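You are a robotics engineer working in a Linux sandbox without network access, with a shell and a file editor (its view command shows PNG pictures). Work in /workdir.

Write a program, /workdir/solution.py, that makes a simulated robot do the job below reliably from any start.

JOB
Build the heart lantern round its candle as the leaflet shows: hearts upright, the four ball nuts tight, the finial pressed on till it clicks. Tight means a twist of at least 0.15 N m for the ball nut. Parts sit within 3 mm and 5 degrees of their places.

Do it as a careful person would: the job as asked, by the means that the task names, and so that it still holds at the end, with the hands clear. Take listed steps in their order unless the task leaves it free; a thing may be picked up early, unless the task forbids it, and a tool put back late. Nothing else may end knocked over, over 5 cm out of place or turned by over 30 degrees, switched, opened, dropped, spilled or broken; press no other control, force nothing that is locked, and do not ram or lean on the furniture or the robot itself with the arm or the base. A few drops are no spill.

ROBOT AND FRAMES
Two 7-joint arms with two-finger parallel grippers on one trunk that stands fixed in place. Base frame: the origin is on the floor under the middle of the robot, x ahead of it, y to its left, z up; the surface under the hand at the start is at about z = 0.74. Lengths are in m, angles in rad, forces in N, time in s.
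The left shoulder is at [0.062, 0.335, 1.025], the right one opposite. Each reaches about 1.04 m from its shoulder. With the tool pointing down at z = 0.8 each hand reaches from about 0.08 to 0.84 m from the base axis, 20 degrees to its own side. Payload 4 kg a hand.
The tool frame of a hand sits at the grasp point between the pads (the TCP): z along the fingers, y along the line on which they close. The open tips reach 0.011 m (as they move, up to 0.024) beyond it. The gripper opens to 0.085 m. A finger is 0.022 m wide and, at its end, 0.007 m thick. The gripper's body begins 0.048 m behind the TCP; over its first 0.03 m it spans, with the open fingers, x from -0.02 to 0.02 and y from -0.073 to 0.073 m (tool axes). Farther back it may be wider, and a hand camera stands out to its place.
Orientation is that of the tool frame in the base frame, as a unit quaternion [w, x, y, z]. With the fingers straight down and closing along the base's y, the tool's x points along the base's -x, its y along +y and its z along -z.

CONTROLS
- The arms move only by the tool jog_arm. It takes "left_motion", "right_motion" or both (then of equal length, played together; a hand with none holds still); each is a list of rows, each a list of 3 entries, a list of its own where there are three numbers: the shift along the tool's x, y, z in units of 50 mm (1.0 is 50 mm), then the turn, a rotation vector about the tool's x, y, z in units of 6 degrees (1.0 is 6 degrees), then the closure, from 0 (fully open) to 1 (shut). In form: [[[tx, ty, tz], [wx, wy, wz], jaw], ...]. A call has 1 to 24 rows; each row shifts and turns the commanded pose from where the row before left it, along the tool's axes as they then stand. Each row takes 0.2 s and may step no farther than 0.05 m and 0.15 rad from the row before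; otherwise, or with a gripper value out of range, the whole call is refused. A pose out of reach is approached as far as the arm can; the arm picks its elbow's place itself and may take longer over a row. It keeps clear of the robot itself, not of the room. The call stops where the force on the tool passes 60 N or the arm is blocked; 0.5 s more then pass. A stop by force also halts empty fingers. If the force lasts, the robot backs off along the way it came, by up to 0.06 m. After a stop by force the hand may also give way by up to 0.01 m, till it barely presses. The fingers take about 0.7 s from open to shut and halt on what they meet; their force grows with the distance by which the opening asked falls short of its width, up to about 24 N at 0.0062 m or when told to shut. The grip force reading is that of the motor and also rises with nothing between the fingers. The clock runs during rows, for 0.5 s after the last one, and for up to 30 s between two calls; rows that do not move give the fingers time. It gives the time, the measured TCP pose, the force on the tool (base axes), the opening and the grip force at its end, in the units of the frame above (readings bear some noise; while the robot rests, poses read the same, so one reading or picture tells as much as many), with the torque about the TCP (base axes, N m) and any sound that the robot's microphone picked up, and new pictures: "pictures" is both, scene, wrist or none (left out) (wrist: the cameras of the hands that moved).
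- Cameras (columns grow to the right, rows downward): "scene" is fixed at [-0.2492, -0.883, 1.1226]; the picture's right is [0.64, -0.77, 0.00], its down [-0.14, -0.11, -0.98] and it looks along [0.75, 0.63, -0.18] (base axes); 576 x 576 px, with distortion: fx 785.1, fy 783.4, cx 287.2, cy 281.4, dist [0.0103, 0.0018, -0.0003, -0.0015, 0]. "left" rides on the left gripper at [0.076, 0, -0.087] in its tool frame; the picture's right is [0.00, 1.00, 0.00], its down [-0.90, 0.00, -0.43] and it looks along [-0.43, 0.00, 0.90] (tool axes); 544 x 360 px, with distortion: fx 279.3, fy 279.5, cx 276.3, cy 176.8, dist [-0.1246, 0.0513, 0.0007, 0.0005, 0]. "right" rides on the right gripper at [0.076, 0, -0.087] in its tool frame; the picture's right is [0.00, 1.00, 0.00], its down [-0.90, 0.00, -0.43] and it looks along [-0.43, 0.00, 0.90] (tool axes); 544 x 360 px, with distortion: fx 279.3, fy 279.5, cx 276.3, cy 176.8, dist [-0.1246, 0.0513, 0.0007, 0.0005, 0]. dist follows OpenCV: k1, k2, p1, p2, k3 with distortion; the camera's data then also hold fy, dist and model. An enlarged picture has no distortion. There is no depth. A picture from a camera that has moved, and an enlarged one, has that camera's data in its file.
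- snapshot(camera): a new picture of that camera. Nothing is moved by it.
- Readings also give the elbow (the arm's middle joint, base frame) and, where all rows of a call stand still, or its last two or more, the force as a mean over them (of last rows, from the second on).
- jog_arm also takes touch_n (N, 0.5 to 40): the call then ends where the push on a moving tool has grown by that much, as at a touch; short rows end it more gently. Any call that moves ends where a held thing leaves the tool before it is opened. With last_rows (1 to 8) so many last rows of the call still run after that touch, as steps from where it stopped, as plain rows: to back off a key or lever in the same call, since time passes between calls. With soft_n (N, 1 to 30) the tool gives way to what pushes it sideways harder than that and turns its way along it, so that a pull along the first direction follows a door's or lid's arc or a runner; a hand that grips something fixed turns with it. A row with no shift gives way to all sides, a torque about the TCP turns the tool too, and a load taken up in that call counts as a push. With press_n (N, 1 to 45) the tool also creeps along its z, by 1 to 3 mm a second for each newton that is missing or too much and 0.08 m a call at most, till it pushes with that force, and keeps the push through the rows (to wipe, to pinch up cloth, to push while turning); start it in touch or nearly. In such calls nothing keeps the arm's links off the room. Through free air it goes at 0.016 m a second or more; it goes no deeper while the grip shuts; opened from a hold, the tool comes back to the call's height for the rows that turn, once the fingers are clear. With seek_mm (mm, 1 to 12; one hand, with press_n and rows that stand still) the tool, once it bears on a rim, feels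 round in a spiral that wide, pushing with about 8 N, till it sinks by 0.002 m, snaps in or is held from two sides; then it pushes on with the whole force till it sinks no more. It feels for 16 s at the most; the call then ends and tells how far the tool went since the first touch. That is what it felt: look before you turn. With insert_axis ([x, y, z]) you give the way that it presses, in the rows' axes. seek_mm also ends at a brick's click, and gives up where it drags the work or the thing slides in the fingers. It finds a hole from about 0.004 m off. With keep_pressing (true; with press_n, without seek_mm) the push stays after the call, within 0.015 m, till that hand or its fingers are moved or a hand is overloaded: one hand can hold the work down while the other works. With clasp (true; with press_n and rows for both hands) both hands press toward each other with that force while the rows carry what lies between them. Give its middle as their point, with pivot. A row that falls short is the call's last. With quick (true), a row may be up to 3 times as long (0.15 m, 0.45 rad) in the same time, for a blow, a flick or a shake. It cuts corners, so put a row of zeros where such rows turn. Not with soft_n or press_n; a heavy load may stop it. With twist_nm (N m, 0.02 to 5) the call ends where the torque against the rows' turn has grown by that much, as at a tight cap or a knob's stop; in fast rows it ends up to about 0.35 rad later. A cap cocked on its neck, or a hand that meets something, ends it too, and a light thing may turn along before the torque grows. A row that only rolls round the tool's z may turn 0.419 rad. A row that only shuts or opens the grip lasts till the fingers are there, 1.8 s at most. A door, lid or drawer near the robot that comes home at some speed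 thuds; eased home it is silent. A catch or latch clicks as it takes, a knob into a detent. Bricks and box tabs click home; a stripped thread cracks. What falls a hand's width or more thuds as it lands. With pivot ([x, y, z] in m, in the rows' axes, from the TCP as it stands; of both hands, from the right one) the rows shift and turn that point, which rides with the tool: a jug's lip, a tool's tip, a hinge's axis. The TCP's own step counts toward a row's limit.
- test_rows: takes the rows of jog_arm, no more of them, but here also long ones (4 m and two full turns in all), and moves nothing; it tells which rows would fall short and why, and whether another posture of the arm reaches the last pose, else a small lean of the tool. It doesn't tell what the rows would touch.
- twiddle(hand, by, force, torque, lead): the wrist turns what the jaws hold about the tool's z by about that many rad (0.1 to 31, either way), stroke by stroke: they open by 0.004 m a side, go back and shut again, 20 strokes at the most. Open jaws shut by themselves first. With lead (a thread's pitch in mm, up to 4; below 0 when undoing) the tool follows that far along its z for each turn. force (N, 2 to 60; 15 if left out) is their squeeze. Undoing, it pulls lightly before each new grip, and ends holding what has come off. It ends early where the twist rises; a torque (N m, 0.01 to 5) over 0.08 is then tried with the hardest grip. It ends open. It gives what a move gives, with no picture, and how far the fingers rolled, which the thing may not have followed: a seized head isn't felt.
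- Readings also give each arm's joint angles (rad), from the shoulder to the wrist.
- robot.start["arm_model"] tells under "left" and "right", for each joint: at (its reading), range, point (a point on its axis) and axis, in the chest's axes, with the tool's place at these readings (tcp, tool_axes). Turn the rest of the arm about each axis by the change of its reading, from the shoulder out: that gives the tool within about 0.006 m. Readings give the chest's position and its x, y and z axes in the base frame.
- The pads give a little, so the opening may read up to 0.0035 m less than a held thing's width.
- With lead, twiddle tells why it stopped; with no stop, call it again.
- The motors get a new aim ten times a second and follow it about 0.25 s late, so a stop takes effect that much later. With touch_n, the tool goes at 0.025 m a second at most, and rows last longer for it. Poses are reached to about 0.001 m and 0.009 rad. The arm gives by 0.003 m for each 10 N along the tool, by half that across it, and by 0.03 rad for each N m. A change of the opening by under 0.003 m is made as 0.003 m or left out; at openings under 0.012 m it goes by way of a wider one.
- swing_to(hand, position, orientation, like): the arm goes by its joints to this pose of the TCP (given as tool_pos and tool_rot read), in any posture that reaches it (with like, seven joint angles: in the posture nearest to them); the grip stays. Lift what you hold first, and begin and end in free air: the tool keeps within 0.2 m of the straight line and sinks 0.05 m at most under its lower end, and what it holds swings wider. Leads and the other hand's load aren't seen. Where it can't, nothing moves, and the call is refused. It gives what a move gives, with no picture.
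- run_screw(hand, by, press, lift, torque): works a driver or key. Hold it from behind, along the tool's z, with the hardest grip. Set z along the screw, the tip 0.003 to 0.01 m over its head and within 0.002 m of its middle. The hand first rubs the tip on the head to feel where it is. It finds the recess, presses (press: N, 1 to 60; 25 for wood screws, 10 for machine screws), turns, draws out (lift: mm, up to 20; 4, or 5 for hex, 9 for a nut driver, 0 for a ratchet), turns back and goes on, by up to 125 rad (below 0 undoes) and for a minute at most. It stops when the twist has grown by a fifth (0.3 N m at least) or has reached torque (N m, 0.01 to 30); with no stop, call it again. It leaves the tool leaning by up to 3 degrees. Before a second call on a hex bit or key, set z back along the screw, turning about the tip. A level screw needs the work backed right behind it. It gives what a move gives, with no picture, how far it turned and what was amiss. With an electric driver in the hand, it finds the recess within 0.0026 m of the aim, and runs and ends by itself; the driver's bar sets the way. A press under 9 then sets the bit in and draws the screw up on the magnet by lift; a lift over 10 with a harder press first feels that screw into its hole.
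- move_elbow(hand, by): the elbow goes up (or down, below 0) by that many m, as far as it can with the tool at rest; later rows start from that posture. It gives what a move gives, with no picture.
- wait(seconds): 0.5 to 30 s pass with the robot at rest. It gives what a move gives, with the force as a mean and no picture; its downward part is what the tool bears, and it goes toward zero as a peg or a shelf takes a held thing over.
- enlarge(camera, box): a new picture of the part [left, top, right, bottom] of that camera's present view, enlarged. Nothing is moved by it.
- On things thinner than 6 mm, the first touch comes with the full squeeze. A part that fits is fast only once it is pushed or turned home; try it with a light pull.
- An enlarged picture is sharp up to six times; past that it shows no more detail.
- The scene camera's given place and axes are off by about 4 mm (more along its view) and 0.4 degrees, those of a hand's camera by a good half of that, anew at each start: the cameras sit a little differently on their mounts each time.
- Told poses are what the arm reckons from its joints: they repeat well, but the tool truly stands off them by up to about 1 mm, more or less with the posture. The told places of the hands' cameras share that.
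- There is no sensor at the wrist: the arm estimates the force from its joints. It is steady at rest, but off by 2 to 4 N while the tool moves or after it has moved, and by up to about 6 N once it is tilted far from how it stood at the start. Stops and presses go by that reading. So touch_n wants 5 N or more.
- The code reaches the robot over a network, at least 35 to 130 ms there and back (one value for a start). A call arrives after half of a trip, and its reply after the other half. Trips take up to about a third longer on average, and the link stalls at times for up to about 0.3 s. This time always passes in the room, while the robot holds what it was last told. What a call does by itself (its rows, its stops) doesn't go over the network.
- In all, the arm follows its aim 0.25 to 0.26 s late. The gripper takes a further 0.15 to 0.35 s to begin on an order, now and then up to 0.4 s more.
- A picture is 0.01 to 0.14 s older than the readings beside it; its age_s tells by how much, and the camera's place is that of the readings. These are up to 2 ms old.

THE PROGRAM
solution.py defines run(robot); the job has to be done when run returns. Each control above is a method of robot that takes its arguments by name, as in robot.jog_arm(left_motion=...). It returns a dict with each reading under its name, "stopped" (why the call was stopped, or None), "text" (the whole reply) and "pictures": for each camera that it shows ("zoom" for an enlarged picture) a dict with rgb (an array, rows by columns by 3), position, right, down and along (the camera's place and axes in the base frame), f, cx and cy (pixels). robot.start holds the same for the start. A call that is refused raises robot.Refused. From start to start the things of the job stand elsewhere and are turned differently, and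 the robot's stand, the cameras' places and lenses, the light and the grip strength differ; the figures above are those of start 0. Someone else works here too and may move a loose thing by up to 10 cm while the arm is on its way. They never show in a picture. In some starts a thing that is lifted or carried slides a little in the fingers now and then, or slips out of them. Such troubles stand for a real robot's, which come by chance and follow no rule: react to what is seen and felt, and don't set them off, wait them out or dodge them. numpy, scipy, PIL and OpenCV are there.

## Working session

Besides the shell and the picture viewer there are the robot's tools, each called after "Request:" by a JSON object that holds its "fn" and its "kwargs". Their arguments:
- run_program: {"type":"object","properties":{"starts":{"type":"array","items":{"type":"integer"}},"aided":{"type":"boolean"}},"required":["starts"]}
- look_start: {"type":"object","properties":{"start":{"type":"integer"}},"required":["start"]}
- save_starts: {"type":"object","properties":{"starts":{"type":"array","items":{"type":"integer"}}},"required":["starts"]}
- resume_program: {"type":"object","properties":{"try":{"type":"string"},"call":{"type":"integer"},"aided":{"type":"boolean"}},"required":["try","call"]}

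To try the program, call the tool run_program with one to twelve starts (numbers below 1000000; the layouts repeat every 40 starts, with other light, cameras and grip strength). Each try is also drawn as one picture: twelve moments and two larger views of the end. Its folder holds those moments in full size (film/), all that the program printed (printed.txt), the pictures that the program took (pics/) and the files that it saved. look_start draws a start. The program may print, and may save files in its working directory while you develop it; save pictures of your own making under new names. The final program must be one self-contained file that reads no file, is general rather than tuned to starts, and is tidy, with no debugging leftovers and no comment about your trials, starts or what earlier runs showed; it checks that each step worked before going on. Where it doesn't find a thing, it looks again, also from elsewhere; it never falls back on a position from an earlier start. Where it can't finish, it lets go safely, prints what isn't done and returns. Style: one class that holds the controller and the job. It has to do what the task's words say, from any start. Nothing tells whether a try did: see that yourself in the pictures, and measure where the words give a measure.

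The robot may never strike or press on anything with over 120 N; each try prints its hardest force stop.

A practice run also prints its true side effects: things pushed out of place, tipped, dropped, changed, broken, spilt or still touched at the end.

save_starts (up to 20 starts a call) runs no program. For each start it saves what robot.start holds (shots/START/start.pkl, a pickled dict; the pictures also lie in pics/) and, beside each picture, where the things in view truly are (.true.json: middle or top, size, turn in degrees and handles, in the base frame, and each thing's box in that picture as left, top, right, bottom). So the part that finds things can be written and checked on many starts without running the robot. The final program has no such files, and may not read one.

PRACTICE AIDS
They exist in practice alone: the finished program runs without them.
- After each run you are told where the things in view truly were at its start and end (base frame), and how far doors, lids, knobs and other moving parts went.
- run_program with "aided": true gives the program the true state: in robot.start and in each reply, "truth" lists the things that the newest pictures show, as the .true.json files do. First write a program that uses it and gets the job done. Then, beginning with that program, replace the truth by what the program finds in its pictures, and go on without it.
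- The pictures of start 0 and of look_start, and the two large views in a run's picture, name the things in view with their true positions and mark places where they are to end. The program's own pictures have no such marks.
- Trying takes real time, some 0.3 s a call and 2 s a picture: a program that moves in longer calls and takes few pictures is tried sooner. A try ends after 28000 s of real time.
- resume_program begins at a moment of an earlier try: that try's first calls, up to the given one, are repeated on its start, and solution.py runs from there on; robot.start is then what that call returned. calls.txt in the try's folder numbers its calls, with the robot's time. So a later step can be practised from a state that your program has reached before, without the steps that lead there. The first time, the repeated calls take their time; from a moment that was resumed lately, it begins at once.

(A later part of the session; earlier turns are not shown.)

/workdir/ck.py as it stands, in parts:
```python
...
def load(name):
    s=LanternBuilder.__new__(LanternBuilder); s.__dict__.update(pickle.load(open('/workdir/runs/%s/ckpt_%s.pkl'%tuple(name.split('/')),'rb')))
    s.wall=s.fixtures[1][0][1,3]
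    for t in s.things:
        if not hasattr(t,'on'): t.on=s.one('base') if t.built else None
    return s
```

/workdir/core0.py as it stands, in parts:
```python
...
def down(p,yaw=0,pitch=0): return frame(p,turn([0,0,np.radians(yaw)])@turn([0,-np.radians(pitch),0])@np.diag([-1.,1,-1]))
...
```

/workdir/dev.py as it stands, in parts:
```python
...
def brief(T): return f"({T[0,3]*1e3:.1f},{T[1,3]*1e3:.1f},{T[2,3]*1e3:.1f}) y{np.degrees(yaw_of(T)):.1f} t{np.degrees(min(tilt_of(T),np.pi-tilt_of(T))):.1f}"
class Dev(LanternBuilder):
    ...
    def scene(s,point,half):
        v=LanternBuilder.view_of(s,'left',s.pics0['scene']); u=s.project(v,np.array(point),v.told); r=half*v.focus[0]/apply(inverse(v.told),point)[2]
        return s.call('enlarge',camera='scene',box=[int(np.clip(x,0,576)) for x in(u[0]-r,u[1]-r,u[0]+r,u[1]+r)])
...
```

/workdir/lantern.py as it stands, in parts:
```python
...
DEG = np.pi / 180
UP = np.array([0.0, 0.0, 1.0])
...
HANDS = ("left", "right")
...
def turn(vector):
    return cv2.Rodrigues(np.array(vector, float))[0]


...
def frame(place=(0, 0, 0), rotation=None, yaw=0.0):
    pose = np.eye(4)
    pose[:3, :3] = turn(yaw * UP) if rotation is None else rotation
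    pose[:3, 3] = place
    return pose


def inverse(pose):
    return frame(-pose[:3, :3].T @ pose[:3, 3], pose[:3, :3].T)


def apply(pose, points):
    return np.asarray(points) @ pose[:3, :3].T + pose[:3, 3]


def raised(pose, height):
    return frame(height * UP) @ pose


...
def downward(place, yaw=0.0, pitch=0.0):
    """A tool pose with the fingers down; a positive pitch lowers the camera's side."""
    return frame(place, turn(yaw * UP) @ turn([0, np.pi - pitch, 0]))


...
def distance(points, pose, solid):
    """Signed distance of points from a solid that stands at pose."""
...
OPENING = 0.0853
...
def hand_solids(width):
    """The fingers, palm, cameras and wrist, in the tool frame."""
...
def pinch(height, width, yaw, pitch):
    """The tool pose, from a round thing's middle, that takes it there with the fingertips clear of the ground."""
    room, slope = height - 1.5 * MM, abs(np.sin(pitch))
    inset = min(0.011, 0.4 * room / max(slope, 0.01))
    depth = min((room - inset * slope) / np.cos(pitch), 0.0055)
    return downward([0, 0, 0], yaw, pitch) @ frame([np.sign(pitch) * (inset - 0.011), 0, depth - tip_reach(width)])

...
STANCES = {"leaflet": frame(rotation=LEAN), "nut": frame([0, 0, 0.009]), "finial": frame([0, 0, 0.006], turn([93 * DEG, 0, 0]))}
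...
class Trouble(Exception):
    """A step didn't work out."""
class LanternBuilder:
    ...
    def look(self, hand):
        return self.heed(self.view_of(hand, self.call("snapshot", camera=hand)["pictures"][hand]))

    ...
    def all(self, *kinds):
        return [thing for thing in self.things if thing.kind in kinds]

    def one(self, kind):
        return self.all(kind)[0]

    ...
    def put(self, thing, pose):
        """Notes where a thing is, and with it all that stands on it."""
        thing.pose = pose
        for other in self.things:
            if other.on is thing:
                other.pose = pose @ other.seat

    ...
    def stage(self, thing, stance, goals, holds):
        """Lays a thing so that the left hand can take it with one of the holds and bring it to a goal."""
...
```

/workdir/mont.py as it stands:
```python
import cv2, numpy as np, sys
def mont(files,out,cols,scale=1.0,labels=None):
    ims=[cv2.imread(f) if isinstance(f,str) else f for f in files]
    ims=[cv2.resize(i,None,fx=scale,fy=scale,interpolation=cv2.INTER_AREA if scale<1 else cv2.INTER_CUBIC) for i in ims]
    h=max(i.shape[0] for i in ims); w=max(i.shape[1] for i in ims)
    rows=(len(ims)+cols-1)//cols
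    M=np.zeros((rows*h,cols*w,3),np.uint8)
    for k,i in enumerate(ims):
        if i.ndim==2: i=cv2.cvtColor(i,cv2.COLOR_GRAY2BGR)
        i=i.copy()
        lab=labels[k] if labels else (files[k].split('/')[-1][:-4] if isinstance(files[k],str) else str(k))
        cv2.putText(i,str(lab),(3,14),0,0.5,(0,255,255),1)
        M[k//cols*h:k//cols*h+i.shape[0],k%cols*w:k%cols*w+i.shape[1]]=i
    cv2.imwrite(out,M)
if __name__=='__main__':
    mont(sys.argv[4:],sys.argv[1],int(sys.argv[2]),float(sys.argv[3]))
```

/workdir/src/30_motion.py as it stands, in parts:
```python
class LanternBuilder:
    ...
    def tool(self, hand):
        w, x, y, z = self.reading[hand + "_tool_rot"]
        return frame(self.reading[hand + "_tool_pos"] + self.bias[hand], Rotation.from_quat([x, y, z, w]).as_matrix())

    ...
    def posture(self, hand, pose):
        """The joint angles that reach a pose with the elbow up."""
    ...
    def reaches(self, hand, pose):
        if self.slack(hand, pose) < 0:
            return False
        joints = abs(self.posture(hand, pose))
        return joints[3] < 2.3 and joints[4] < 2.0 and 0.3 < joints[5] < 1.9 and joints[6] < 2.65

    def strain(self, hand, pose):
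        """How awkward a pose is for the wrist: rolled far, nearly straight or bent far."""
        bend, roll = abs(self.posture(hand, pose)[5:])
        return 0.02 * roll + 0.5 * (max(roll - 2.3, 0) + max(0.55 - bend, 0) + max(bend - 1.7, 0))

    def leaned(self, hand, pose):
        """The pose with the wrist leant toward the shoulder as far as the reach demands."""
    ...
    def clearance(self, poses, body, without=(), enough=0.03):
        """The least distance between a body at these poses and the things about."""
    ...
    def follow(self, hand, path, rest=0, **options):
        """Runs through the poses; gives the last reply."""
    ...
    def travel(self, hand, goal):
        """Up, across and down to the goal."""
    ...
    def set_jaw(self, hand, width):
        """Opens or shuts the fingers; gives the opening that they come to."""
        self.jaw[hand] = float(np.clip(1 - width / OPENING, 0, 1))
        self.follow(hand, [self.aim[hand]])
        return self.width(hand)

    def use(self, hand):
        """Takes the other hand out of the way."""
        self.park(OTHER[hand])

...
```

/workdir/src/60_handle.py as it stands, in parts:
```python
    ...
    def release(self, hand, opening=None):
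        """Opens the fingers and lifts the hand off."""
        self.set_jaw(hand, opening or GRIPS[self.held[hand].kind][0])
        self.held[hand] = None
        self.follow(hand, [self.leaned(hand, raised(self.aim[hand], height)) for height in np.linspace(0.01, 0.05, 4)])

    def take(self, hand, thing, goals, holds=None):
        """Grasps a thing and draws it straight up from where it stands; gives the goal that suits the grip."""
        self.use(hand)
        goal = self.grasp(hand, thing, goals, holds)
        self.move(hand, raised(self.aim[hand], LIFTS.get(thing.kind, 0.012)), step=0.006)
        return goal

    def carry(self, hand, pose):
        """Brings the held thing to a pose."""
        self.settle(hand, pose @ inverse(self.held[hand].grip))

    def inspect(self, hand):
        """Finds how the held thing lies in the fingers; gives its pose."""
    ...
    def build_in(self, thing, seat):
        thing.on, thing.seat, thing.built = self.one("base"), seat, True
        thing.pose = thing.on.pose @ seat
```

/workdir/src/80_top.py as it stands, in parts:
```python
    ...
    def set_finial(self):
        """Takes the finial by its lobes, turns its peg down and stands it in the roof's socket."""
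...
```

```bash
cd /workdir && cat src/70_job.py src/80_top.py dev.py x_b.py build.py
```

```text
    # ------------------------------------------------------------ making room

    def choose_site(self):
        """A place between the racks where both hands reach over the whole lantern."""
        racks = [(rack.pose, SOLIDS[rack.kind][0]) for rack in self.all("post rack", "panel rack")]

        def merit(site):
            rim = apply(site, filling(SOLIDS["base"][0]))
            room = min(distance(rim, *rack).min() for rack in racks)
            reach = min(self.slack(hand, downward(apply(site, [0.055, y, 0.29])))
                        for hand, y in (("left", -0.055), ("right", 0.055)))
            return 4 * min(room, 0.02) + min(reach, 0.02) - 0.05 * apart(site, self.one("base").pose)

        return max((frame([x, y, TABLE]) for x in max(self.front + 0.08, 0.49) + np.arange(8) * 0.01
                    for y in np.arange(-12, 13) * 0.01), key=merit)

    def drag_path(self):
        """Poses of the base from where it is to the site."""
        start = self.one("base").pose
        return [frame(start[:3, 3] + part * (self.site - start)[:3, 3], yaw=(1 - part) * yaw_of(start))
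                for part in np.linspace(0, 1, 12)]

    def crowding(self, points):
        """How far points lie inside the room that the base needs on its way and at the site."""
        solid = SOLIDS["base"][0]
        points = np.array(points) * [1, 1, 0] + (TABLE + 0.009) * UP
        way = np.min([distance(points, pose, solid) for pose in self.drag_path()], 0)
        return np.maximum(0.05 - way, 0.075 - distance(points, self.site, solid))

    def free_place(self, thing):
        """A level place within easy reach of the left hand, with room round it."""
        places = np.array([(x, y, 0) for x in np.arange(self.front + 0.06, 0.66, 0.01)
                           for y in np.arange(0.1, 0.44, 0.01)])
        places[:, 2] = self.surface(places)
        level = np.all([self.surface(places + offset) == places[:, 2] for offset in disc(45, count=12)], 0)
        places = places[level & (self.crowding(places) < -0.02)]
        racks = self.all("post rack", "panel rack")
        room = np.min([distance(places + 0.01 * UP, other.pose, solid) for other in self.things
                       if not any(other is one for one in (thing, *racks)) for solid in SOLIDS[other.kind]], 0)
        merit = (np.minimum(room, 0.06) + 0.2 * np.minimum(room, 0.15) + places[:, 2]
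                 - 0.08 * np.linalg.norm(places[:, :2] - [0.54, 0.27], axis=1))
        return frame(places[merit.argmax()])

    def shift(self, thing, goals):
        """Moves a thing to one of the goals, with the hand that suits it."""
        hand = max(HANDS, key=lambda hand: self.plan(hand, thing, goals)[0] + 0.5 * (hand == "left"))
        self.set_down(hand, self.take(hand, thing, goals))

    def put_aside(self, thing):
        place, stance = self.free_place(thing), STANCES.get(thing.kind, frame())
        self.shift(thing, [place @ frame(yaw=yaw) @ stance for yaw in ALL_ROUND[::2]])

    def stage(self, thing, stance, goals, holds):
        """Lays a thing so that the left hand can take it with one of the holds and bring it to a goal."""
        place, here = self.free_place(thing), thing.pose
        poses, merits = [here] + [place @ frame(yaw=yaw) @ stance for yaw in ALL_ROUND], []
        for thing.pose in poses:
            merits.append(self.plan("left", thing, goals, holds)[0])
        thing.pose = here
        if merits[0] < max(merits) - 0.1:
            self.shift(thing, [pose for pose, merit in zip(poses, merits) if merit > max(merits) - 0.03])

    # ------------------------------------------------------------ the steps

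    def place_base(self):
        """Slides the base to the site, with one finger in its recess."""
        base = self.one("base")
        self.site = self.choose_site()
        for thing in self.all("candle") + self.all("cup", "finial", "nut"):
            if self.crowding([thing.pose[:3, 3]])[0] > 0:
                self.put_aside(thing)
        hand = max(HANDS, key=lambda hand: self.plan(hand, base, [self.site])[0])
        self.use(hand)
        self.grasp(hand, base, [self.site])
        self.follow(hand, [pose @ inverse(base.grip) for pose in self.drag_path()])
        pose = self.aim[hand] @ base.grip
        base.pose = frame([*pose[:2, 3], TABLE], yaw=yaw_of(pose))
        self.release(hand)

    def fit_part(self, hand, thing, seats, depth, force):
        base = self.one("base")
        goal = self.take(hand, thing, [base.pose @ seat for seat in seats])
        self.insert(hand, inverse(base.pose) @ goal, depth, force)
        self.release(hand)

    def fit_cup(self):
        self.fit_part("left", self.one("cup"), [frame([0, 0, 0.005], yaw=yaw) for yaw in ALL_ROUND[::2]], 0.013, 10)

    def fit_candle(self):
        self.fit_part("left", self.one("candle"), [frame([0, 0, 0.009], yaw=yaw) for yaw in ALL_ROUND[::2]], 0.025, 10)

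    def fit_post(self, corner):
        post = next(post for post in self.all("post") if not post.built)
        seat = frame([*np.array(CORNERS[corner]) * MM, 0.006], yaw=QUARTERS[corner])
        self.fit_part("left", post, [seat], 0.012, 15)

    def fit_panel(self, colour, side):
        panel = next(panel for panel in self.all(colour + " panel") if not panel.built)
        seat = frame(yaw=QUARTERS[side]) @ frame([0, -0.055, 0.018])
        seats = [seat, seat @ frame(yaw=np.pi)] if colour == "red" else [seat]
        self.fit_part("right", panel, seats, 0.144, 10)

    def fit_roof(self):
        self.fit_part("right", self.one("roof"), [frame([0, 0, 0.148], yaw=yaw) for yaw in QUARTERS], 0.015, 10)

    # ------------------------------------------------------------ the nuts

    def round_views(self, nut):
        """Three tool poses round a nut from which the left hand sees it; none if there is no room for them."""
        place = nut.pose[:3, 3] + 0.07 * UP
        way = place - self.shoulder["left"]
        poses = [downward(place, np.arctan2(way[1], way[0]) + np.pi + swing) for swing in (-2.1, 0, 2.1)]
        if all(self.reaches("left", pose) for pose in poses) and self.clearance(poses, self.body(0.04), [nut]) > 0.02:
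            return poses
        return []

    def find_hole(self, views, middle):
        """The direction in which a nut's hole faces, or None if none of the pictures shows it."""
        ways, sums, counts = ball(1000, 1500), 0, 0
        rings = np.array([[(disc(radius, 9, count=8)) @ align(UP, way).T for radius in (1.6, 5.2)] for way in ways])
        for view in views:
            sight = view.eye[:3, 3] - middle
            facing = ways @ sight > 0.3 * np.linalg.norm(sight)
            pixels = self.project(view, middle + rings)
            red = map_coordinates(self.layers(view, "any")[0], pixels.T[::-1], order=1, mode="nearest").T
            sums += facing * (1 - red[:, 0].mean(1) / np.maximum(np.quantile(red[:, 1], 0.2, axis=1), 1))
            counts += facing
        darkness = sums / np.maximum(counts, 1) + 0.03 * counts
        return ways[darkness.argmax()] if darkness.max() > 0.42 else None

    def examine(self, nut):
        """Looks at a nut from three sides and notes how it lies; gives the height of its middle."""
        for _ in range(4):
            if not self.round_views(nut):
                self.put_aside(nut)
            self.use("left")
            self.jaw["left"], views = 1 - GRIPS["nut"][0] / OPENING, []
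            for pose in self.round_views(nut):
                self.travel("left", pose)
                if not views and not self.spot("left", nut):
                    break
                views.append(self.look_at("left", apply(nut.pose, ball(16, 30))))
            if views:
                pose, share = self.fit(views, OUTLINES["nut"], frame(nut.pose[:3, 3]), (3, 3, 3, 0, 0, 0), reach=0.005,
                                       covers=self.obstacles([nut]))
                if share > 0.65:
                    middle, ground = pose[:3, 3], self.surface(pose[:3, 3])
                    hole = self.find_hole(views, middle)
                    lie = STANCES["nut"] if hole is None else frame(yaw=np.arctan2(hole[1], hole[0])) @ tipped(
                        np.arccos(-hole[2]))
                    nut.pose = frame([*middle[:2], ground]) @ lie
                    return middle[2] - ground
            self.recover("left", nut)
        raise Trouble("a nut couldn't be looked at")

    def tumble(self, nut):
        """Rolls a nut in the fingers by up to 85 degrees toward standing on its flat."""
        tilt = tilt_of(nut.pose)
        step = min(tilt - 95 * DEG if tilt > 105 * DEG else tilt, 85 * DEG)
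        hold = frame(rotation=turn([0, tilt, 0])) @ downward([0, 0, 0], np.pi, -step / 2)
        holds = [hold @ frame([0, 0, 0.0037 - tip_reach(0.024)])]
        goals = [self.free_place(nut) @ frame(yaw=yaw) @ tipped(tilt - step) for yaw in ALL_ROUND]
        self.stage(nut, tipped(tilt), goals, holds)
        self.set_down("left", self.take("left", nut, goals, holds))

    def stand_up(self, nut):
        """Brings a nut to stand on its flat, where the left hand can take it from straight above."""
        for attempt in range(6):
            height = self.examine(nut)
            if attempt == 0 and tilt_of(nut.pose) < DEG and height > 0.0106:
                nut.pose = frame([*nut.pose[:2, 3], self.surface(nut.pose[:3, 3])]) @ tipped(80 * DEG)
            if tilt_of(nut.pose) < DEG:
                return
            self.tumble(nut)
        raise Trouble("a nut couldn't be stood on its flat")

    def twist(self, hand, by, torque):
        """Turns the nut between the fingers; gives how far, and whether the twist rose to the torque."""
        reply = self.call("twiddle", hand=hand, by=by, force=15, torque=torque, lead=1.0)
        self.aim[hand], self.jaw[hand] = self.tool(hand), 1 - self.width(hand) / OPENING
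        return reply.get("fingers rolled", 0), "rose to the torque" in (reply["stopped"] or "")

    def measure(self, hand, name, pose, stations):
        """Finds a stud or the finial's socket in close pictures, taken with the held thing at the stations."""
        views = []
        for station in stations:
            self.carry(hand, station)
            views.append(self.look_at(hand, apply(pose, np.vstack(OUTLINES[name][-1][0]))))
        pose, share = self.fit(views, OUTLINES[name], pose, (2, 2, len(views) - 1, 0, 0, 0), reach=0.003)
        if share < 0.45:
            raise Trouble(f"the {name} isn't where it should be")
        return pose

    def fit_nut(self, corner):
        """Sets a nut on a stud and runs it down to the roof."""
        base, hand = self.one("base"), "left"
        nut = min((nut for nut in self.all("nut") if not nut.built), key=lambda nut: apart(nut.pose, base.pose))
        self.stand_up(nut)
        seat = frame([*np.array(CORNERS[corner]) * MM, 0.165])
        goals = [base.pose @ seat @ frame(yaw=yaw) for yaw in ALL_ROUND]
        self.take(hand, nut, goals, [inverse(frame(rotation=nut.pose[:3, :3])) @ pinch(0.009, 0.024, yaw, 0)
                                     for yaw in ALL_ROUND])
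        goal = min(goals, key=lambda goal: abs(self.posture(hand, goal @ inverse(nut.grip))[6] + 1.2))
        self.carry(hand, raised(goal, 0.033))
        self.sight(hand)
        stud = self.measure(hand, "stud", raised(base.pose @ seat, -0.009), [raised(goal, 0.033)])
        goal[:3, 3] = apply(stud, 0.009 * UP)
        for _ in range(4):
            home = self.line_up(hand, goal, 0.02)
            self.move(hand, raised(home, 0.011), step=0.005)
            self.feel(hand, raised(home, -0.003), 5)
            if apart(self.inspect(hand), goal) < 0.001 and 0.003 < (self.tool(hand) - home)[2, 3] < 0.008:
                break
            self.move(hand, raised(home, 0.02), step=0.005)
        else:
            raise Trouble("a nut couldn't be set on its stud")
        turned, down = 0, False
        for _ in range(8):
            rolled, rose = self.twist(hand, min(48 - turned, 31), 0.06)
            turned += rolled
            down = rose and turned > 25
            if down or turned > 47:
                break
        self.release(hand)
        if not down:
            nut.pose = frame([*goal[:2, 3], TABLE]) @ STANCES["nut"]
            raise Trouble("a nut didn't run down its stud")
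        self.build_in(nut, seat)

    def tighten(self, corner):
        """Tightens a nut while the other hand holds the lantern by the opposite one."""
        nut, opposite = (min(self.all("nut"), key=lambda nut: np.linalg.norm(nut.seat[:2, 3] / MM - CORNERS[k]))
                         for k in (corner, corner - 2))
        hand = "left" if nut.pose[1, 3] > opposite.pose[1, 3] else "right"
        helper, outward = OTHER[hand], np.pi / 2 if hand == "left" else -np.pi / 2
        self.use(helper)
        self.grasp(helper, opposite, [opposite.pose], [pinch(0.009, 0.024, outward + swing, 25 * DEG)
                                                       for swing in (0, -0.3, 0.3)])
        self.grasp(hand, nut, [nut.pose], [pinch(0.009, 0.024, yaw, 0) for yaw in ALL_ROUND])
        tight = any(self.twist(hand, 1.5, torque)[1] for torque in (0.22, 0.22, 0.19, 0.17))
        self.release(hand)
        self.release(helper)
        if not tight:
            raise Trouble("a nut didn't come tight")

    # ------------------------------------------------------------ the finial

    def set_finial(self):
        """Takes the finial by its lobes, turns its peg down and stands it in the roof's socket."""
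        base, roof, finial, hand = self.one("base"), self.one("roof"), self.one("finial"), "left"
        self.use(hand)
        self.travel(hand, downward(roof.pose[:3, 3] + [-0.02, 0, 0.15], np.pi))
        self.sight(hand)
        seats = [frame([0, 0, 0.212], yaw=yaw) for yaw in (0, np.pi)]
        goals = [base.pose @ seat for seat in seats]
        holds = [frame(rotation=STANCES["finial"][:3, :3].T) @ pinch(0.006, 0.035, -np.pi / 2, -28 * DEG)]
        self.stage(finial, STANCES["finial"], goals, holds)
        goal = self.take(hand, finial, goals, holds)
        socket = self.measure(hand, "socket", roof.pose, [raised(goal, height) for height in (0.06, 0.022)])
        goal[:3, 3] = apply(socket, 0.064 * UP)
        home = self.line_up(hand, goal, 0.022)
        return home, goal
import pickle, time, os, sys, traceback
np.set_printoptions(suppress=True, linewidth=200)
def brief(T): return f"({T[0,3]*1e3:.1f},{T[1,3]*1e3:.1f},{T[2,3]*1e3:.1f}) y{np.degrees(yaw_of(T)):.1f} t{np.degrees(min(tilt_of(T),np.pi-tilt_of(T))):.1f}"
class Dev(LanternBuilder):
    ncall=0; nfit=0; npic=0; verbose=True; draw=True
    def __init__(s,robot,resume=None):
        s.t0=time.time()
        if resume:
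            s.__dict__.update(pickle.load(open('/workdir/runs/%s/ckpt_%s.pkl'%tuple(resume.split('/')),'rb'))); s.robot=robot
            robot.start['pictures']=s.pics0; s.t0=time.time(); s.npic=0; s.__dict__.setdefault('bias',{h:np.zeros(3) for h in HANDS})
            s.wall=s.fixtures[1][0][1,3]
            for t in s.things:
                if not hasattr(t,'on'): t.on=s.one('base') if t.built else None
        else:
            LanternBuilder.__init__(s,robot); s.pics0=robot.start['pictures']
            s.tag='%d'%(abs(hash(tuple(robot.start['right_tool_pos'])))%1000)
    def save(s,name):
        d={k:v for k,v in s.__dict__.items() if k!='robot'}
        pickle.dump(d,open(f'ckpt_{name}.pkl','wb')); print(f'== CKPT {name} call {s.ncall} t {s.reading["t"]} real {time.time()-s.t0:.0f}')
    def call(s,control,**a):
        r=LanternBuilder.call(s,control,**a); s.ncall+=1
        if control in('snapshot','enlarge'): s.npic+=1; return r
        h=a.get('hand') or ('left' if 'left_motion' in a else 'right')
        ex={k:v for k,v in r.items() if k not in('text','pictures','t','stopped','truth') and not k.startswith(('left_','right_','chest','stopped')) and 'joints allow' not in k}
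        opt={k:(round(v,3) if isinstance(v,float) else v) for k,v in a.items() if not k.endswith('motion') and k not in('hand','insert_axis','pivot')}
        ex={k:v for k,v in ex.items() if not(control=='move_elbow' and 'out of reach' in k)}
        if s.verbose is True or ex or r['stopped'] or (s.verbose and 'touch_n' in a and s.held[h]):
            print(f"  #{s.ncall} t{r['t']:.0f} {h[0]} {'' if control=='jog_arm' else control}",brief(s.tool(h)),'F',r[h+'_contact_force'],'Mz',r[h+'_wrist_torque'][2],'w%.1f'%(r[h+'_grip_width']*1e3),'q%.1f,%.1f'%tuple(r[h+'_joint angles'][2::4]),opt or '',(r['stopped'] or '').replace('stopped in row','STOP').replace('the force on the tool changed by as much as was asked','touch').split('; the commanded')[0].replace(' (left hand)','').replace(' (right hand)','')[:200],ex or '')
        return r
    def view_of(s,hand,picture):
        v=LanternBuilder.view_of(s,hand,picture); v.n=s.ncall; v.npic=s.npic; return v
    def fit(s,views,outlines,pose,play,pivot=None,reach=0.004,covers=(),**k):
        out=LanternBuilder.fit(s,views,outlines,pose,play,pivot,reach,covers,**k); s.nfit+=1
        bare=[{k:x for k,x in vars(v).items() if k not in('rgb','layers')} for v in views]
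        with open('fits.pkl','ab') as f: pickle.dump(dict(n=s.nfit,views=bare,outlines=outlines,pose=pose,play=play,pivot=pivot,reach=reach,covers=covers,out=out),f)
        who=sys._getframe(1).f_code.co_name
        d=inverse(frame(pose[:3,3]))@out[0]
        if s.verbose or out[1]<0.7: print(f'  fit{s.nfit} {who} #{s.ncall}',brief(out[0]),'d',np.round(d[:3,3]*1e3,1),'q%.2f'%out[1])
        if s.draw:
            ims=[]
            for v in views[-2:]:
                im=cv2.resize(v.rgb[:,:,::-1].astype(np.uint8),None,fx=1.5,fy=1.5,interpolation=cv2.INTER_CUBIC)
                rows=s.edges(v,outlines,out[0],0.001,covers)
                for P,r in zip(s.project(v,apply(out[0],rows[:,:3])),rows):
                    ok=r[8]>5 and abs((P-r[5:7])@r[3:5])*r[7]<max(.0005,.8*r[7])
                    cv2.circle(im,tuple(np.int32(((P+.5)*1.5-.5)*16)),12,(0,255,0) if ok else (255,0,255),-1,cv2.LINE_AA,4)
                ims.append(im[:536])
            cv2.imwrite(f'fit{s.nfit:03d}_{who}.jpg',np.hstack(ims),[1,88])
        return out
    def scene(s,point,half):
        v=LanternBuilder.view_of(s,'left',s.pics0['scene']); u=s.project(v,np.array(point),v.told); r=half*v.focus[0]/apply(inverse(v.told),point)[2]
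        return s.call('enlarge',camera='scene',box=[int(np.clip(x,0,576)) for x in(u[0]-r,u[1]-r,u[0]+r,u[1]+r)])
    def truth(s,name,r=None): return [t for t in (r or s.reading).get('truth',[]) if t['name'].endswith(name)]
def run(robot):
    s=Dev(robot,'017_start1/seated'); s.verbose='fit'
    h='left'; base=s.one('base'); roof=s.one('roof'); f=s.one('finial')
    roof.seat[2,3]=.148; s.build_in(s.held[h],frame([-.055,-.055,.165])); s.put(base,base.pose)
    s.release(h); print(brief(f.pose))
    home,goal=s.set_finial(); s.verbose=True
    s.save('over'); top=roof.pose[:3,3]+.05*UP
    s.move(h,raised(home,.013),step=.005); s.scene(top,.05); s.look(h)
    s.feel(h,raised(home,-.006),6); print('above home %.1f'%((s.tool(h)-home)[2,3]*1e3)); s.scene(top,.05); s.inspect(h)
    s.feel(h,raised(home,-.008),8); print('above home %.1f'%((s.tool(h)-home)[2,3]*1e3)); s.scene(top,.05); s.inspect(h)
    s.save('in')
    s.release(h); s.scene(top,.05)
    s.build_in(f,inverse(base.pose)@raised(goal,.004))
    s.jaw[h]=1; 
    s.travel(h,downward(goal[:3,3]+.07*UP,np.pi+yaw_of(base.pose))); s.spot(h,f)
    s.save('press')
    s.feel(h,downward(goal[:3,3]+.028*UP,np.pi+yaw_of(base.pose)),6); print('top above goal %.1f'%((s.tool(h)-goal)[2,3]*1e3-24.2)); s.scene(top,.05)
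    for force in (12,20,30):
        r=s.follow(h,[s.aim[h]],rest=10,press_n=force); s.scene(top,.05)
        if 'click' in r['text']: print([l for l in r['text'].split('\n') if 'click' in l]); break
    s.move(h,raised(s.aim[h],.05)); s.scene(top,.05)
import glob,sys
src=''.join(open(f).read() for f in sorted(glob.glob('/workdir/src/*.py')))
open('/workdir/lantern.py','w').write(src)
if len(sys.argv)>1:
    src+='\n\n'+open('/workdir/dev.py').read()+'\n\n'+open(sys.argv[1]).read()
open('/workdir/solution.py','w').write(src)
compile(src,'solution.py','exec')
```

Request:
{"fn": "resume_program", "kwargs": {"try": "017_start1", "call": 384}}

```text
start 1: the program crashed; ended at 779 s after 42 calls; force stops 0; side effects: none; picture: runs/022_start1/film.png
truly, at the start (base frame, m): lantern base middle [0.563, -0.055, 0.749], turned -108.0 degrees; corner post middle [0.651, 0.381, 0.821], turned -91.0 degrees; red heart panel middle [0.679, -0.27, 0.807], turned -93.0 degrees; corner post middle [0.65, 0.323, 0.821], turned -91.0 degrees; pink heart panel middle [0.672, -0.398, 0.807], turned -93.0 degrees; corner post middle [0.648, 0.265, 0.821], turned -91.0 degrees; red heart panel middle [0.617, -0.395, 0.807], turned -93.0 degrees; corner post middle [0.647, 0.207, 0.821], turned -91.0 degrees; pink heart panel middle [0.624, -0.268, 0.807], turned -93.0 degrees; gold candle cup middle [0.554, 0.296, 0.769], turned -91.0 degrees; battery pillar candle middle [0.556, 0.376, 0.799], turned -91.0 degrees; lantern roof middle [0.489, -0.325, 0.787], turned -93.0 degrees; ball nut middle [0.377, 0.24, 0.751], turned 86.0 degrees; ball nut middle [0.657, 0.459, 0.751], turned -107.0 degrees; ball nut middle [0.441, -0.03, 0.751], turned 80.0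 degrees; ball nut middle [0.382, 0.05, 0.751], turned 29.0 degrees
truly, at the end (base frame, m): lantern base middle [0.492, -0.01, 0.749], turned -90.0 degrees; corner post middle [0.436, 0.045, 0.825], turned 90.0 degrees; red heart panel middle [0.437, -0.009, 0.822], turned -89.0 degrees; corner post middle [0.547, 0.045, 0.825], turned 0.0 degrees; pink heart panel middle [0.491, 0.045, 0.822], turned 180.0 degrees; corner post middle [0.547, -0.065, 0.825], turned -90.0 degrees; red heart panel middle [0.547, -0.009, 0.822], turned 90.0 degrees; corner post middle [0.436, -0.065, 0.824], turned 177.0 degrees; pink heart panel middle [0.492, -0.065, 0.822], turned 0.0 degrees; gold candle cup middle [0.491, -0.01, 0.759], turned -91.0 degrees; battery pillar candle middle [0.491, -0.01, 0.793], turned -122.0 degrees; lantern roof middle [0.491, -0.01, 0.905], turned -90.0 degrees; ball nut middle [0.436, -0.065, 0.907], turned 108.0 degrees; ball nut middle [0.657, 0.459, 0.751], turned -107.0 degrees; ball nut middle [0.464, 0.309, 0.766], turned 110.0 degrees; ball nut middle [0.484, 0.239, 0.766], turned 59.0 degrees
(636.0,87.0,746.0) y0.0 t87.0
  fit73 sight #389 (490.0,-9.6,888.0) y0.1 t0.0 d [-1.   1.4  0. ] q1.00
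  fit74 spot #392 (636.8,88.9,746.0) y-0.4 t87.0 d [ 0.2 -0.3  0. ] q0.85
  fit75 inspect #400 (633.8,300.0,776.8) y14.5 t87.0 d [ 0.5 -0.2  0.7] q0.77
  #402 t748 l  (633.7,300.1,779.9) y-75.0 t0.3 F [0.5, -0.2, -0.2] Mz 0.07 w35.3 q-0.2,1.1 {'touch_n': 5} STOP 3: touch 
  fit76 spot #409 (633.6,300.0,761.0) y16.1 t87.0 d [ 0.1 -0.5  0. ] q0.80
  fit77 measure #419 (490.4,-7.1,888.0) y0.1 t0.0 d [0.3 2.5 0. ] q1.00
  fit78 inspect #420 (491.0,-10.3,974.3) y0.1 t0.5 d [ 0.2 -0.7  0.2] q0.82
== CKPT over call 420 t 775.6 real 126
  #421 t777 l  (490.3,14.2,968.3) y89.9 t65.2 F [-1.0, 0.5, -1.6] Mz 0.29 w35.3 q-0.3,-0.7   
  #424 t779 l  (490.4,14.2,962.7) y90.1 t65.1 F [0.1, 1.3, 0.0] Mz -0.1 w0.0 q-0.3,-0.7 {'touch_n': 6} STOP 3: touch 
above home 8.0
  fit79 inspect #426 (490.7,-7.1,959.2) y0.2 t1.0 d [ 0.2  0.5 -1.4] q0.34
Traceback (most recent call last):
  File "solution.py", line 1315, in run
    s.feel(h,raised(home,-.006),6); print('above home %.1f'%((s.tool(h)-home)[2,3]*1e3)); s.scene(top,.05); s.inspect(h)
                                                                                                            ~~~~~~~~~^^^
  File "solution.py", line 944, in inspect
    raise Trouble(f"the {thing.kind} isn't seen in the fingers")
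<run_path>.Trouble: the finial isn't seen in the fingers
```

```bash
cd /workdir && ls runs/022_start1 runs/022_start1/pics | head -70; tail -5 runs/022_start1/calls.txt
```

```text
runs/022_start1:
calls.txt
ckpt_over.pkl
film
film.png
fit073_sight.jpg
fit074_spot.jpg
fit075_inspect.jpg
fit076_spot.jpg
fit077_measure.jpg
fit078_inspect.jpg
fit079_inspect.jpg
fits.pkl
pics
printed.txt
solution.py

runs/022_start1/pics:
439_left.json
439_left.png
444_zoom.json
444_zoom.png
447_zoom.json
447_zoom.png
455_zoom.json
455_zoom.png
465_zoom.json
465_zoom.png
472_zoom.json
472_zoom.png
475_zoom.json
475_zoom.png
476_zoom.json
476_zoom.png
478_zoom.json
478_zoom.png
479_left.json
479_left.png
481_zoom.json
481_zoom.png
482_zoom.json
482_zoom.png
422 777.4 s enlarge
423 777.5 s snapshot
424 778.8 s jog_arm
425 779.0 s enlarge
426 779.1 s enlarge
```

```bash
cd /workdir && R=runs/022_start1; python3 mont.py v/a.png 3 1 $R/pics/475_zoom.png $R/pics/476_zoom.png $R/pics/479_left.png $R/pics/478_zoom.png $R/pics/481_zoom.png $R/pics/482_zoom.png
```

```text
(no output)
```

View /workdir/v/a.png

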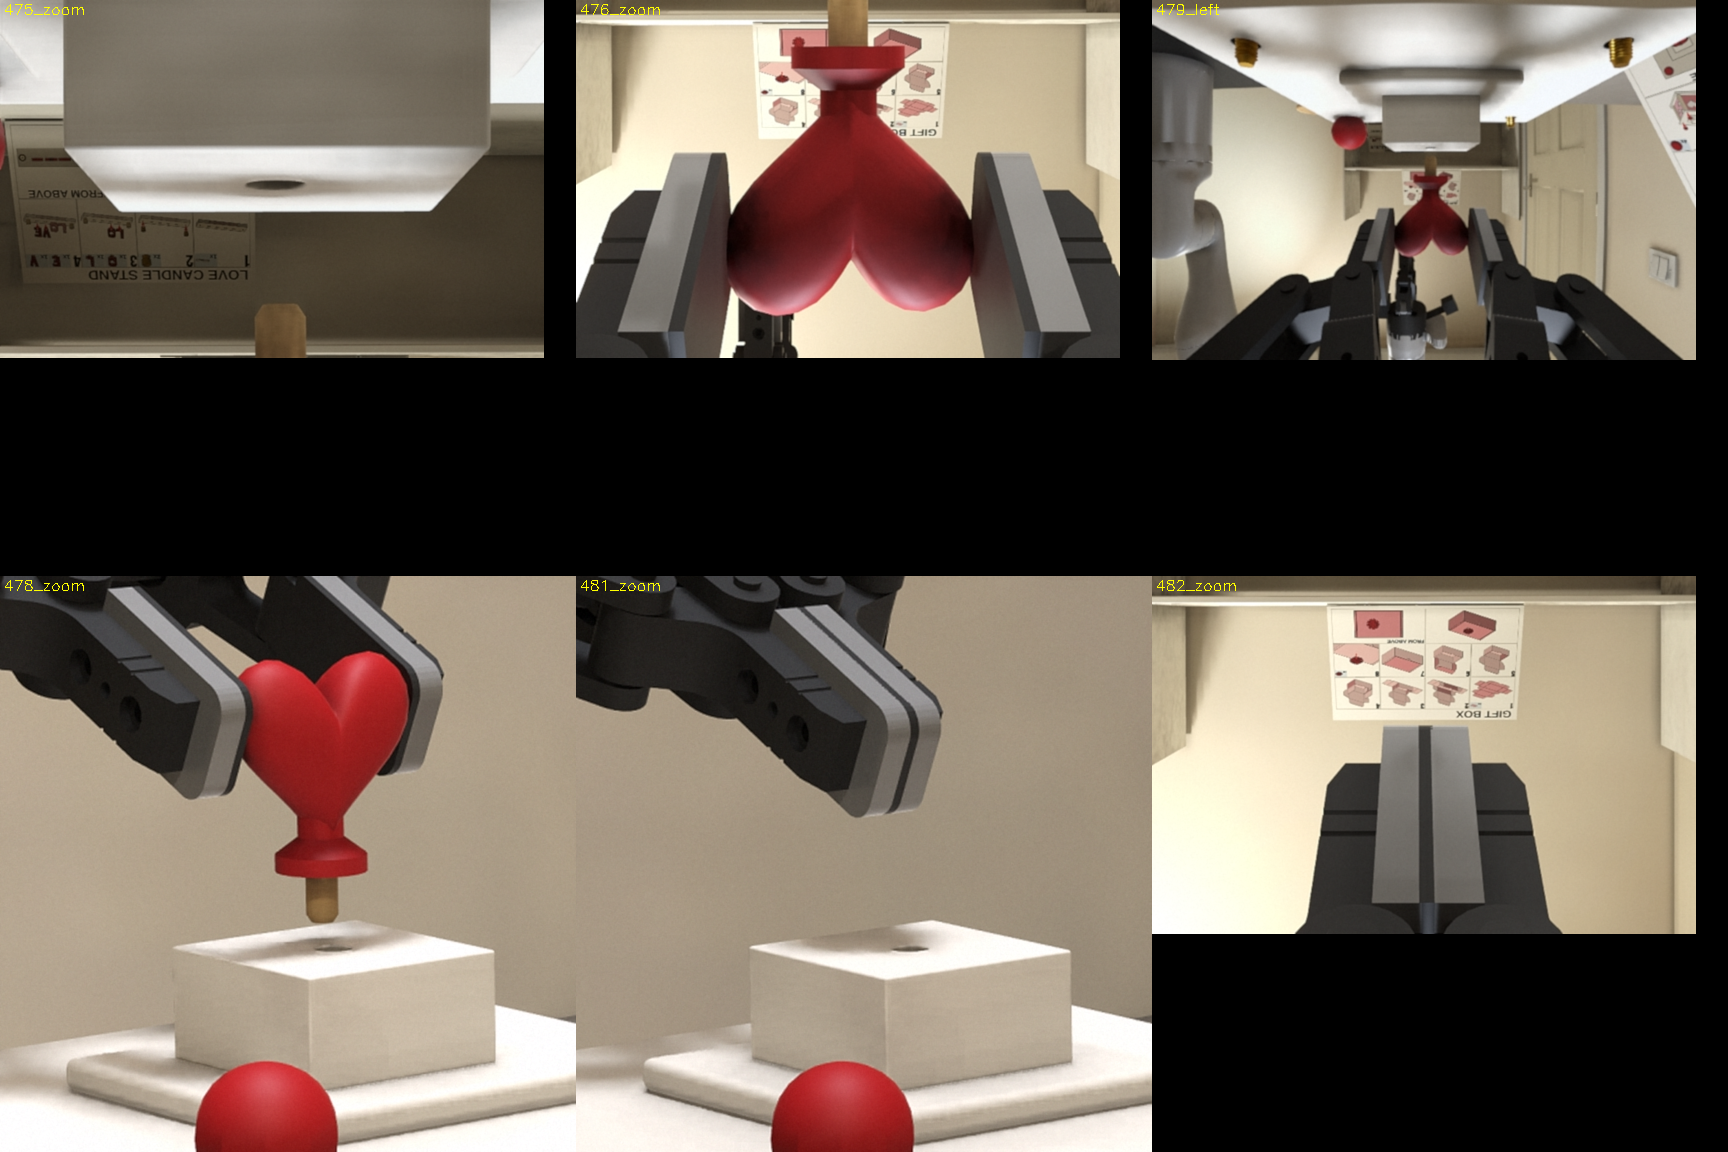

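```bash
cd /workdir
python3 - <<'E'
import re
p='/workdir/src/80_top.py'; s=open(p).read()
i=s.index('    def set_finial(self):')
s=s[:i]+'''    def meeting(self, giver, taker):
        """The finial's pose at which the two holds have the most reach and room, low over the table."""
        body = self.body(0.052)

        def merit(pose):
            tools = list(zip(HANDS, (pose @ giver, pose @ taker)))
            if not all(self.reaches(*tool) for tool in tools):
                return -np.inf
            room = self.clearance([tool for _, tool in tools], body, self.all("finial"))
            return 30 * room - pose[2, 3] - sum(self.strain(*tool) for tool in tools)

        return max((frame([self.front + 0.13, y, z], turn([45 * DEG, 0, 0]))
                    for y in (0.18, 0.24) for z in (0.83, 0.87, 0.91, 0.95)), key=merit)

    def hand_over(self, finial):
        """The left hand takes the finial by its lobes and offers its faces to the right hand."""
        giver = frame(rotation=STANCES["finial"][:3, :3].T) @ pinch(0.006, 0.035, -np.pi / 2, 0)
        taker = downward([0, 0.001, 0.008], np.pi)
        place = self.meeting(giver, taker)
        self.stage(finial, STANCES["finial"], [place], [giver])
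        self.take("left", finial, [place], [giver])
        self.carry("left", place)
        pose = self.inspect("left") @ taker
        self.jaw["right"] = 1 - 0.026 / OPENING
        self.travel("right", pose @ frame(-0.04 * UP))
        if self.feel("right", pose) > 0.003 or abs(self.set_jaw("right", 0) - 0.011) > 0.003:
            self.release("right", 0.026)
            raise Trouble("the finial couldn't be handed over")
        self.release("left")
        finial.grip, self.held["right"] = inverse(downward([0, 0, 0.008], np.pi)), finial
'''
open(p,'w').write(s)
p='/workdir/src/60_handle.py'; s=open(p).read()
s=s.replace('''        """Opens the fingers and lifts the hand off."""''','''        """Opens the fingers and draws the hand back."""''')
s=s.replace('''        self.follow(hand, [self.leaned(hand, raised(self.aim[hand], height)) for height in np.linspace(0.01, 0.05, 4)])''','''        self.follow(hand, [self.leaned(hand, self.aim[hand] @ frame(-way * UP)) for way in np.linspace(0.01, 0.05, 4)])''')
open(p,'w').write(s)
E
cat > x_b.py <<'E'
def run(robot):
    s=Dev(robot,'017_start1/seated'); s.verbose='fit'
    h='left'; base=s.one('base'); roof=s.one('roof'); f=s.one('finial')
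    roof.seat[2,3]=.148; s.build_in(s.held[h],frame([-.055,-.055,.165])); s.put(base,base.pose)
    s.release(h); print(brief(f.pose))
    feel=s.feel
    def f2(hand,goal,*a):
        if hand=='right':
            s.verbose=True; s.save('meet'); s.scene(goal[:3,3],.08); s.look('right')
        r=feel(hand,goal,*a)
        if hand=='right': s.scene(goal[:3,3],.08); s.look('right'); s.look('left')
        return r
    s.feel=f2; sv=s.save
    def save(n):
        a=s.__dict__.pop('feel',None); b=s.__dict__.pop('save'); sv(n); s.save=b
        if a: s.feel=a
    s.save=save
    s.hand_over(f); del s.feel
    s.scene(s.tool('right')[:3,3],.08); s.look('left')
    h='right'; s.use(h); s.inspect(h)
    s.save('passed')
E
python3 build.py x_b.py; cat ck.py; cat t7.py | head -30
```

```text
import pickle
from lantern import *
np.set_printoptions(suppress=True,precision=3,linewidth=200)
def load(name):
    s=LanternBuilder.__new__(LanternBuilder); s.__dict__.update(pickle.load(open('/workdir/runs/%s/ckpt_%s.pkl'%tuple(name.split('/')),'rb')))
    s.wall=s.fixtures[1][0][1,3]
    for t in s.things:
        if not hasattr(t,'on'): t.on=s.one('base') if t.built else None
    return s
from ck import *
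import time
for name in ('017_start1/seated','019_start7/survey','019_start9/survey','019_start10/survey','019_start11/survey'):
    s=load(name); f=s.one('finial'); base=s.one('base'); s.held['left']=None
    base.pose=s.site
    for t in s.all('post','cup','candle','red panel','pink panel'): t.pose=base.pose
    s.one('roof').pose=raised(base.pose,.148)
    nut=s.all('nut')[1]; place=s.free_place(nut); print(name,'site',s.site[:2,3],'place',place[:3,3],'wall %.2f'%s.wall)
    for tilt,step in ((164,69),(95,85)):
        tilt*=DEG; step*=DEG; t0=time.time()
        hold = frame(rotation=turn([0, tilt, 0])) @ downward([0, 0, 0], np.pi, -step / 2)
        holds = [hold @ frame([0, 0, 0.0037 - tip_reach(0.024)])]
        goals = [place @ frame(yaw=yaw) @ tipped(tilt - step) for yaw in ALL_ROUND]
        out=[]
        for yaw in ALL_ROUND:
            nut.pose=place@frame(yaw=yaw)@tipped(tilt); m,h,g=s.plan('left',nut,goals,holds)
            if m>-5: out.append('%d:%.2f>%d'%(round(yaw/DEG),m,round(yaw_of(g@inverse(tipped(tilt-step)))/DEG)))
        print('  ',*out,'%.1fs'%(time.time()-t0))
    place=s.free_place(f); goals=[base.pose@frame([0,0,.212],yaw=y) for y in (0,np.pi)]; out=[]
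    holds = [frame(rotation=STANCES["finial"][:3, :3].T) @ pinch(0.006, 0.035, -np.pi / 2, -28 * DEG)]
    for yaw in ALL_ROUND:
        f.pose=place@frame(yaw=yaw)@STANCES['finial']; m,h,g=s.plan('left',f,goals,holds)
        if m>-5: out.append('%d:%.2f'%(round(yaw/DEG),m))
    print('   F',*out)
```

```bash
cd /workdir && cat > t8.py <<'E'
from ck import *
import time
s=load('017_start1/seated'); s.held['left']=None
giver = frame(rotation=STANCES["finial"][:3, :3].T) @ pinch(0.006, 0.035, -np.pi / 2, 0)
taker = downward([0, 0.001, 0.008], np.pi)
t0=time.time();p=s.meeting(giver,taker); print(p,time.time()-t0)
for h,g in zip(HANDS,(giver,taker)):
    print(p@g, s.posture(h,p@g), s.clearance([p@g],s.body(.052),s.all('finial')))
L=p@giver; R=p@taker
pts=apply(R,s.body(.026)); print(min(distance(pts,L,x).min() for x in hand_solids(.035)))
E
python3 t8.py
```

```text
[[ 1.     0.     0.     0.473]
 [ 0.     0.707 -0.707  0.18 ]
 [ 0.     0.707  0.707  0.95 ]
 [ 0.     0.     0.     1.   ]] 0.02148723602294922
[[-0.     1.     0.     0.473]
 [ 0.669  0.    -0.743  0.194]
 [-0.743 -0.    -0.669  0.963]
 [ 0.     0.     0.     1.   ]] [-0.211  0.504  0.     1.858 -0.896  1.196 -0.832] 0.03
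[[ 1.    -0.    -0.     0.473]
 [-0.    -0.707  0.707  0.175]
 [-0.    -0.707 -0.707  0.956]
 [ 0.     0.     0.     1.   ]] [ 0.615  0.642  0.     1.564 -1.055  0.726  0.137] 0.03
0.0037983311340697053
```

Request:
{"fn": "resume_program", "kwargs": {"try": "017_start1", "call": 384}}

```text
start 1: the program ran to its end; ended at 761 s after 29 calls; force stops 0; side effects: lantern finial is still touched; picture: runs/023_start1/film.png
truly, at the start (base frame, m): lantern base middle [0.563, -0.055, 0.749], turned -108.0 degrees; corner post middle [0.651, 0.381, 0.821], turned -91.0 degrees; red heart panel middle [0.679, -0.27, 0.807], turned -93.0 degrees; corner post middle [0.65, 0.323, 0.821], turned -91.0 degrees; pink heart panel middle [0.672, -0.398, 0.807], turned -93.0 degrees; corner post middle [0.648, 0.265, 0.821], turned -91.0 degrees; red heart panel middle [0.617, -0.395, 0.807], turned -93.0 degrees; corner post middle [0.647, 0.207, 0.821], turned -91.0 degrees; pink heart panel middle [0.624, -0.268, 0.807], turned -93.0 degrees; gold candle cup middle [0.554, 0.296, 0.769], turned -91.0 degrees; battery pillar candle middle [0.556, 0.376, 0.799], turned -91.0 degrees; lantern roof middle [0.489, -0.325, 0.787], turned -93.0 degrees; ball nut middle [0.377, 0.24, 0.751], turned 86.0 degrees; ball nut middle [0.657, 0.459, 0.751], turned -107.0 degrees; ball nut middle [0.441, -0.03, 0.751], turned 80.0 degrees; ball nut middle [0.382, 0.05, 0.751], turned 29.0 degrees
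truly, at the end (base frame, m): lantern base middle [0.492, -0.01, 0.749], turned -90.0 degrees; corner post middle [0.436, 0.045, 0.825], turned 90.0 degrees; red heart panel middle [0.437, -0.009, 0.822], turned -89.0 degrees; corner post middle [0.547, 0.045, 0.825], turned 0.0 degrees; pink heart panel middle [0.491, 0.045, 0.822], turned 180.0 degrees; corner post middle [0.546, -0.065, 0.825], turned -90.0 degrees; red heart panel middle [0.547, -0.009, 0.822], turned 90.0 degrees; corner post middle [0.436, -0.065, 0.824], turned 177.0 degrees; pink heart panel middle [0.492, -0.065, 0.822], turned 0.0 degrees; gold candle cup middle [0.491, -0.01, 0.759], turned -91.0 degrees; battery pillar candle middle [0.491, -0.01, 0.793], turned -122.0 degrees; lantern roof middle [0.491, -0.01, 0.905], turned -90.0 degrees; ball nut middle [0.436, -0.065, 0.907], turned 108.0 degrees; ball nut middle [0.657, 0.459, 0.751], turned -107.0 degrees; ball nut middle [0.464, 0.309, 0.766], turned 110.0 degrees; ball nut middle [0.484, 0.239, 0.766], turned 59.0 degrees
(636.0,87.0,746.0) y0.0 t87.0
  fit73 spot #390 (637.1,88.6,746.0) y0.2 t87.0 d [-0.3  0.2  0. ] q0.76
  fit74 inspect #397 (473.3,180.2,950.6) y-0.3 t43.3 d [0.2 1.1 0.5] q0.61
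== CKPT meet call 399 t 747.2 real 64
  #402 t750 r  (473.8,176.1,957.6) y-0.2 t43.2 F [-2.3, -0.1, 2.7] Mz -0.19 w26.4 q-0.3,-0.1 {'touch_n': 8.0}  
  #406 t752 r  (474.8,174.7,957.0) y-0.3 t43.2 F [-2.6, -1.9, 2.6] Mz -0.3 w13.9 q-0.3,-0.1   
  #407 t753 l  (473.2,193.7,962.4) y89.8 t48.2 F [-2.0, 0.6, -0.4] Mz 0.28 w51.6 q0.1,-0.8   
  #408 t754 l  (472.9,231.0,995.8) y89.8 t48.1 F [0.4, 0.4, -0.6] Mz -0.03 w51.6 q0.1,-0.8   
  #411 t756 l  (473.2,230.6,1080.4) y89.8 t48.1 F [0.0, 2.7, 0.1] Mz 0.0 w51.6 q0.1,-1.0   
  #412 t761 l  (449.8,384.7,1080.1) y0.2 t0.2 F [0.9, 1.2, 1.1] Mz -0.05 w51.6 q-0.0,0.1   
  fit75 inspect #413 (472.0,181.7,951.6) y0.6 t43.3 d [-2.2  0.6 -0.3] q0.96
== CKPT passed call 413 t 760.7 real 111
```

```bash
cd /workdir && R=runs/023_start1; ls $R/pics/*.png; python3 mont.py v/a.png 4 0.8 $(ls $R/pics/*.png | tail -9 | head -8); python3 mont.py v/b.png 2 1 $R/fit074* $R/fit075*
```

```text
runs/023_start1/pics/439_left.png
runs/023_start1/pics/445_zoom.png
runs/023_start1/pics/452_zoom.png
runs/023_start1/pics/455_zoom.png
runs/023_start1/pics/456_right.png
runs/023_start1/pics/458_zoom.png
runs/023_start1/pics/459_right.png
runs/023_start1/pics/460_left.png
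runs/023_start1/pics/464_zoom.png
runs/023_start1/pics/465_left.png
runs/023_start1/pics/469_zoom.png
```

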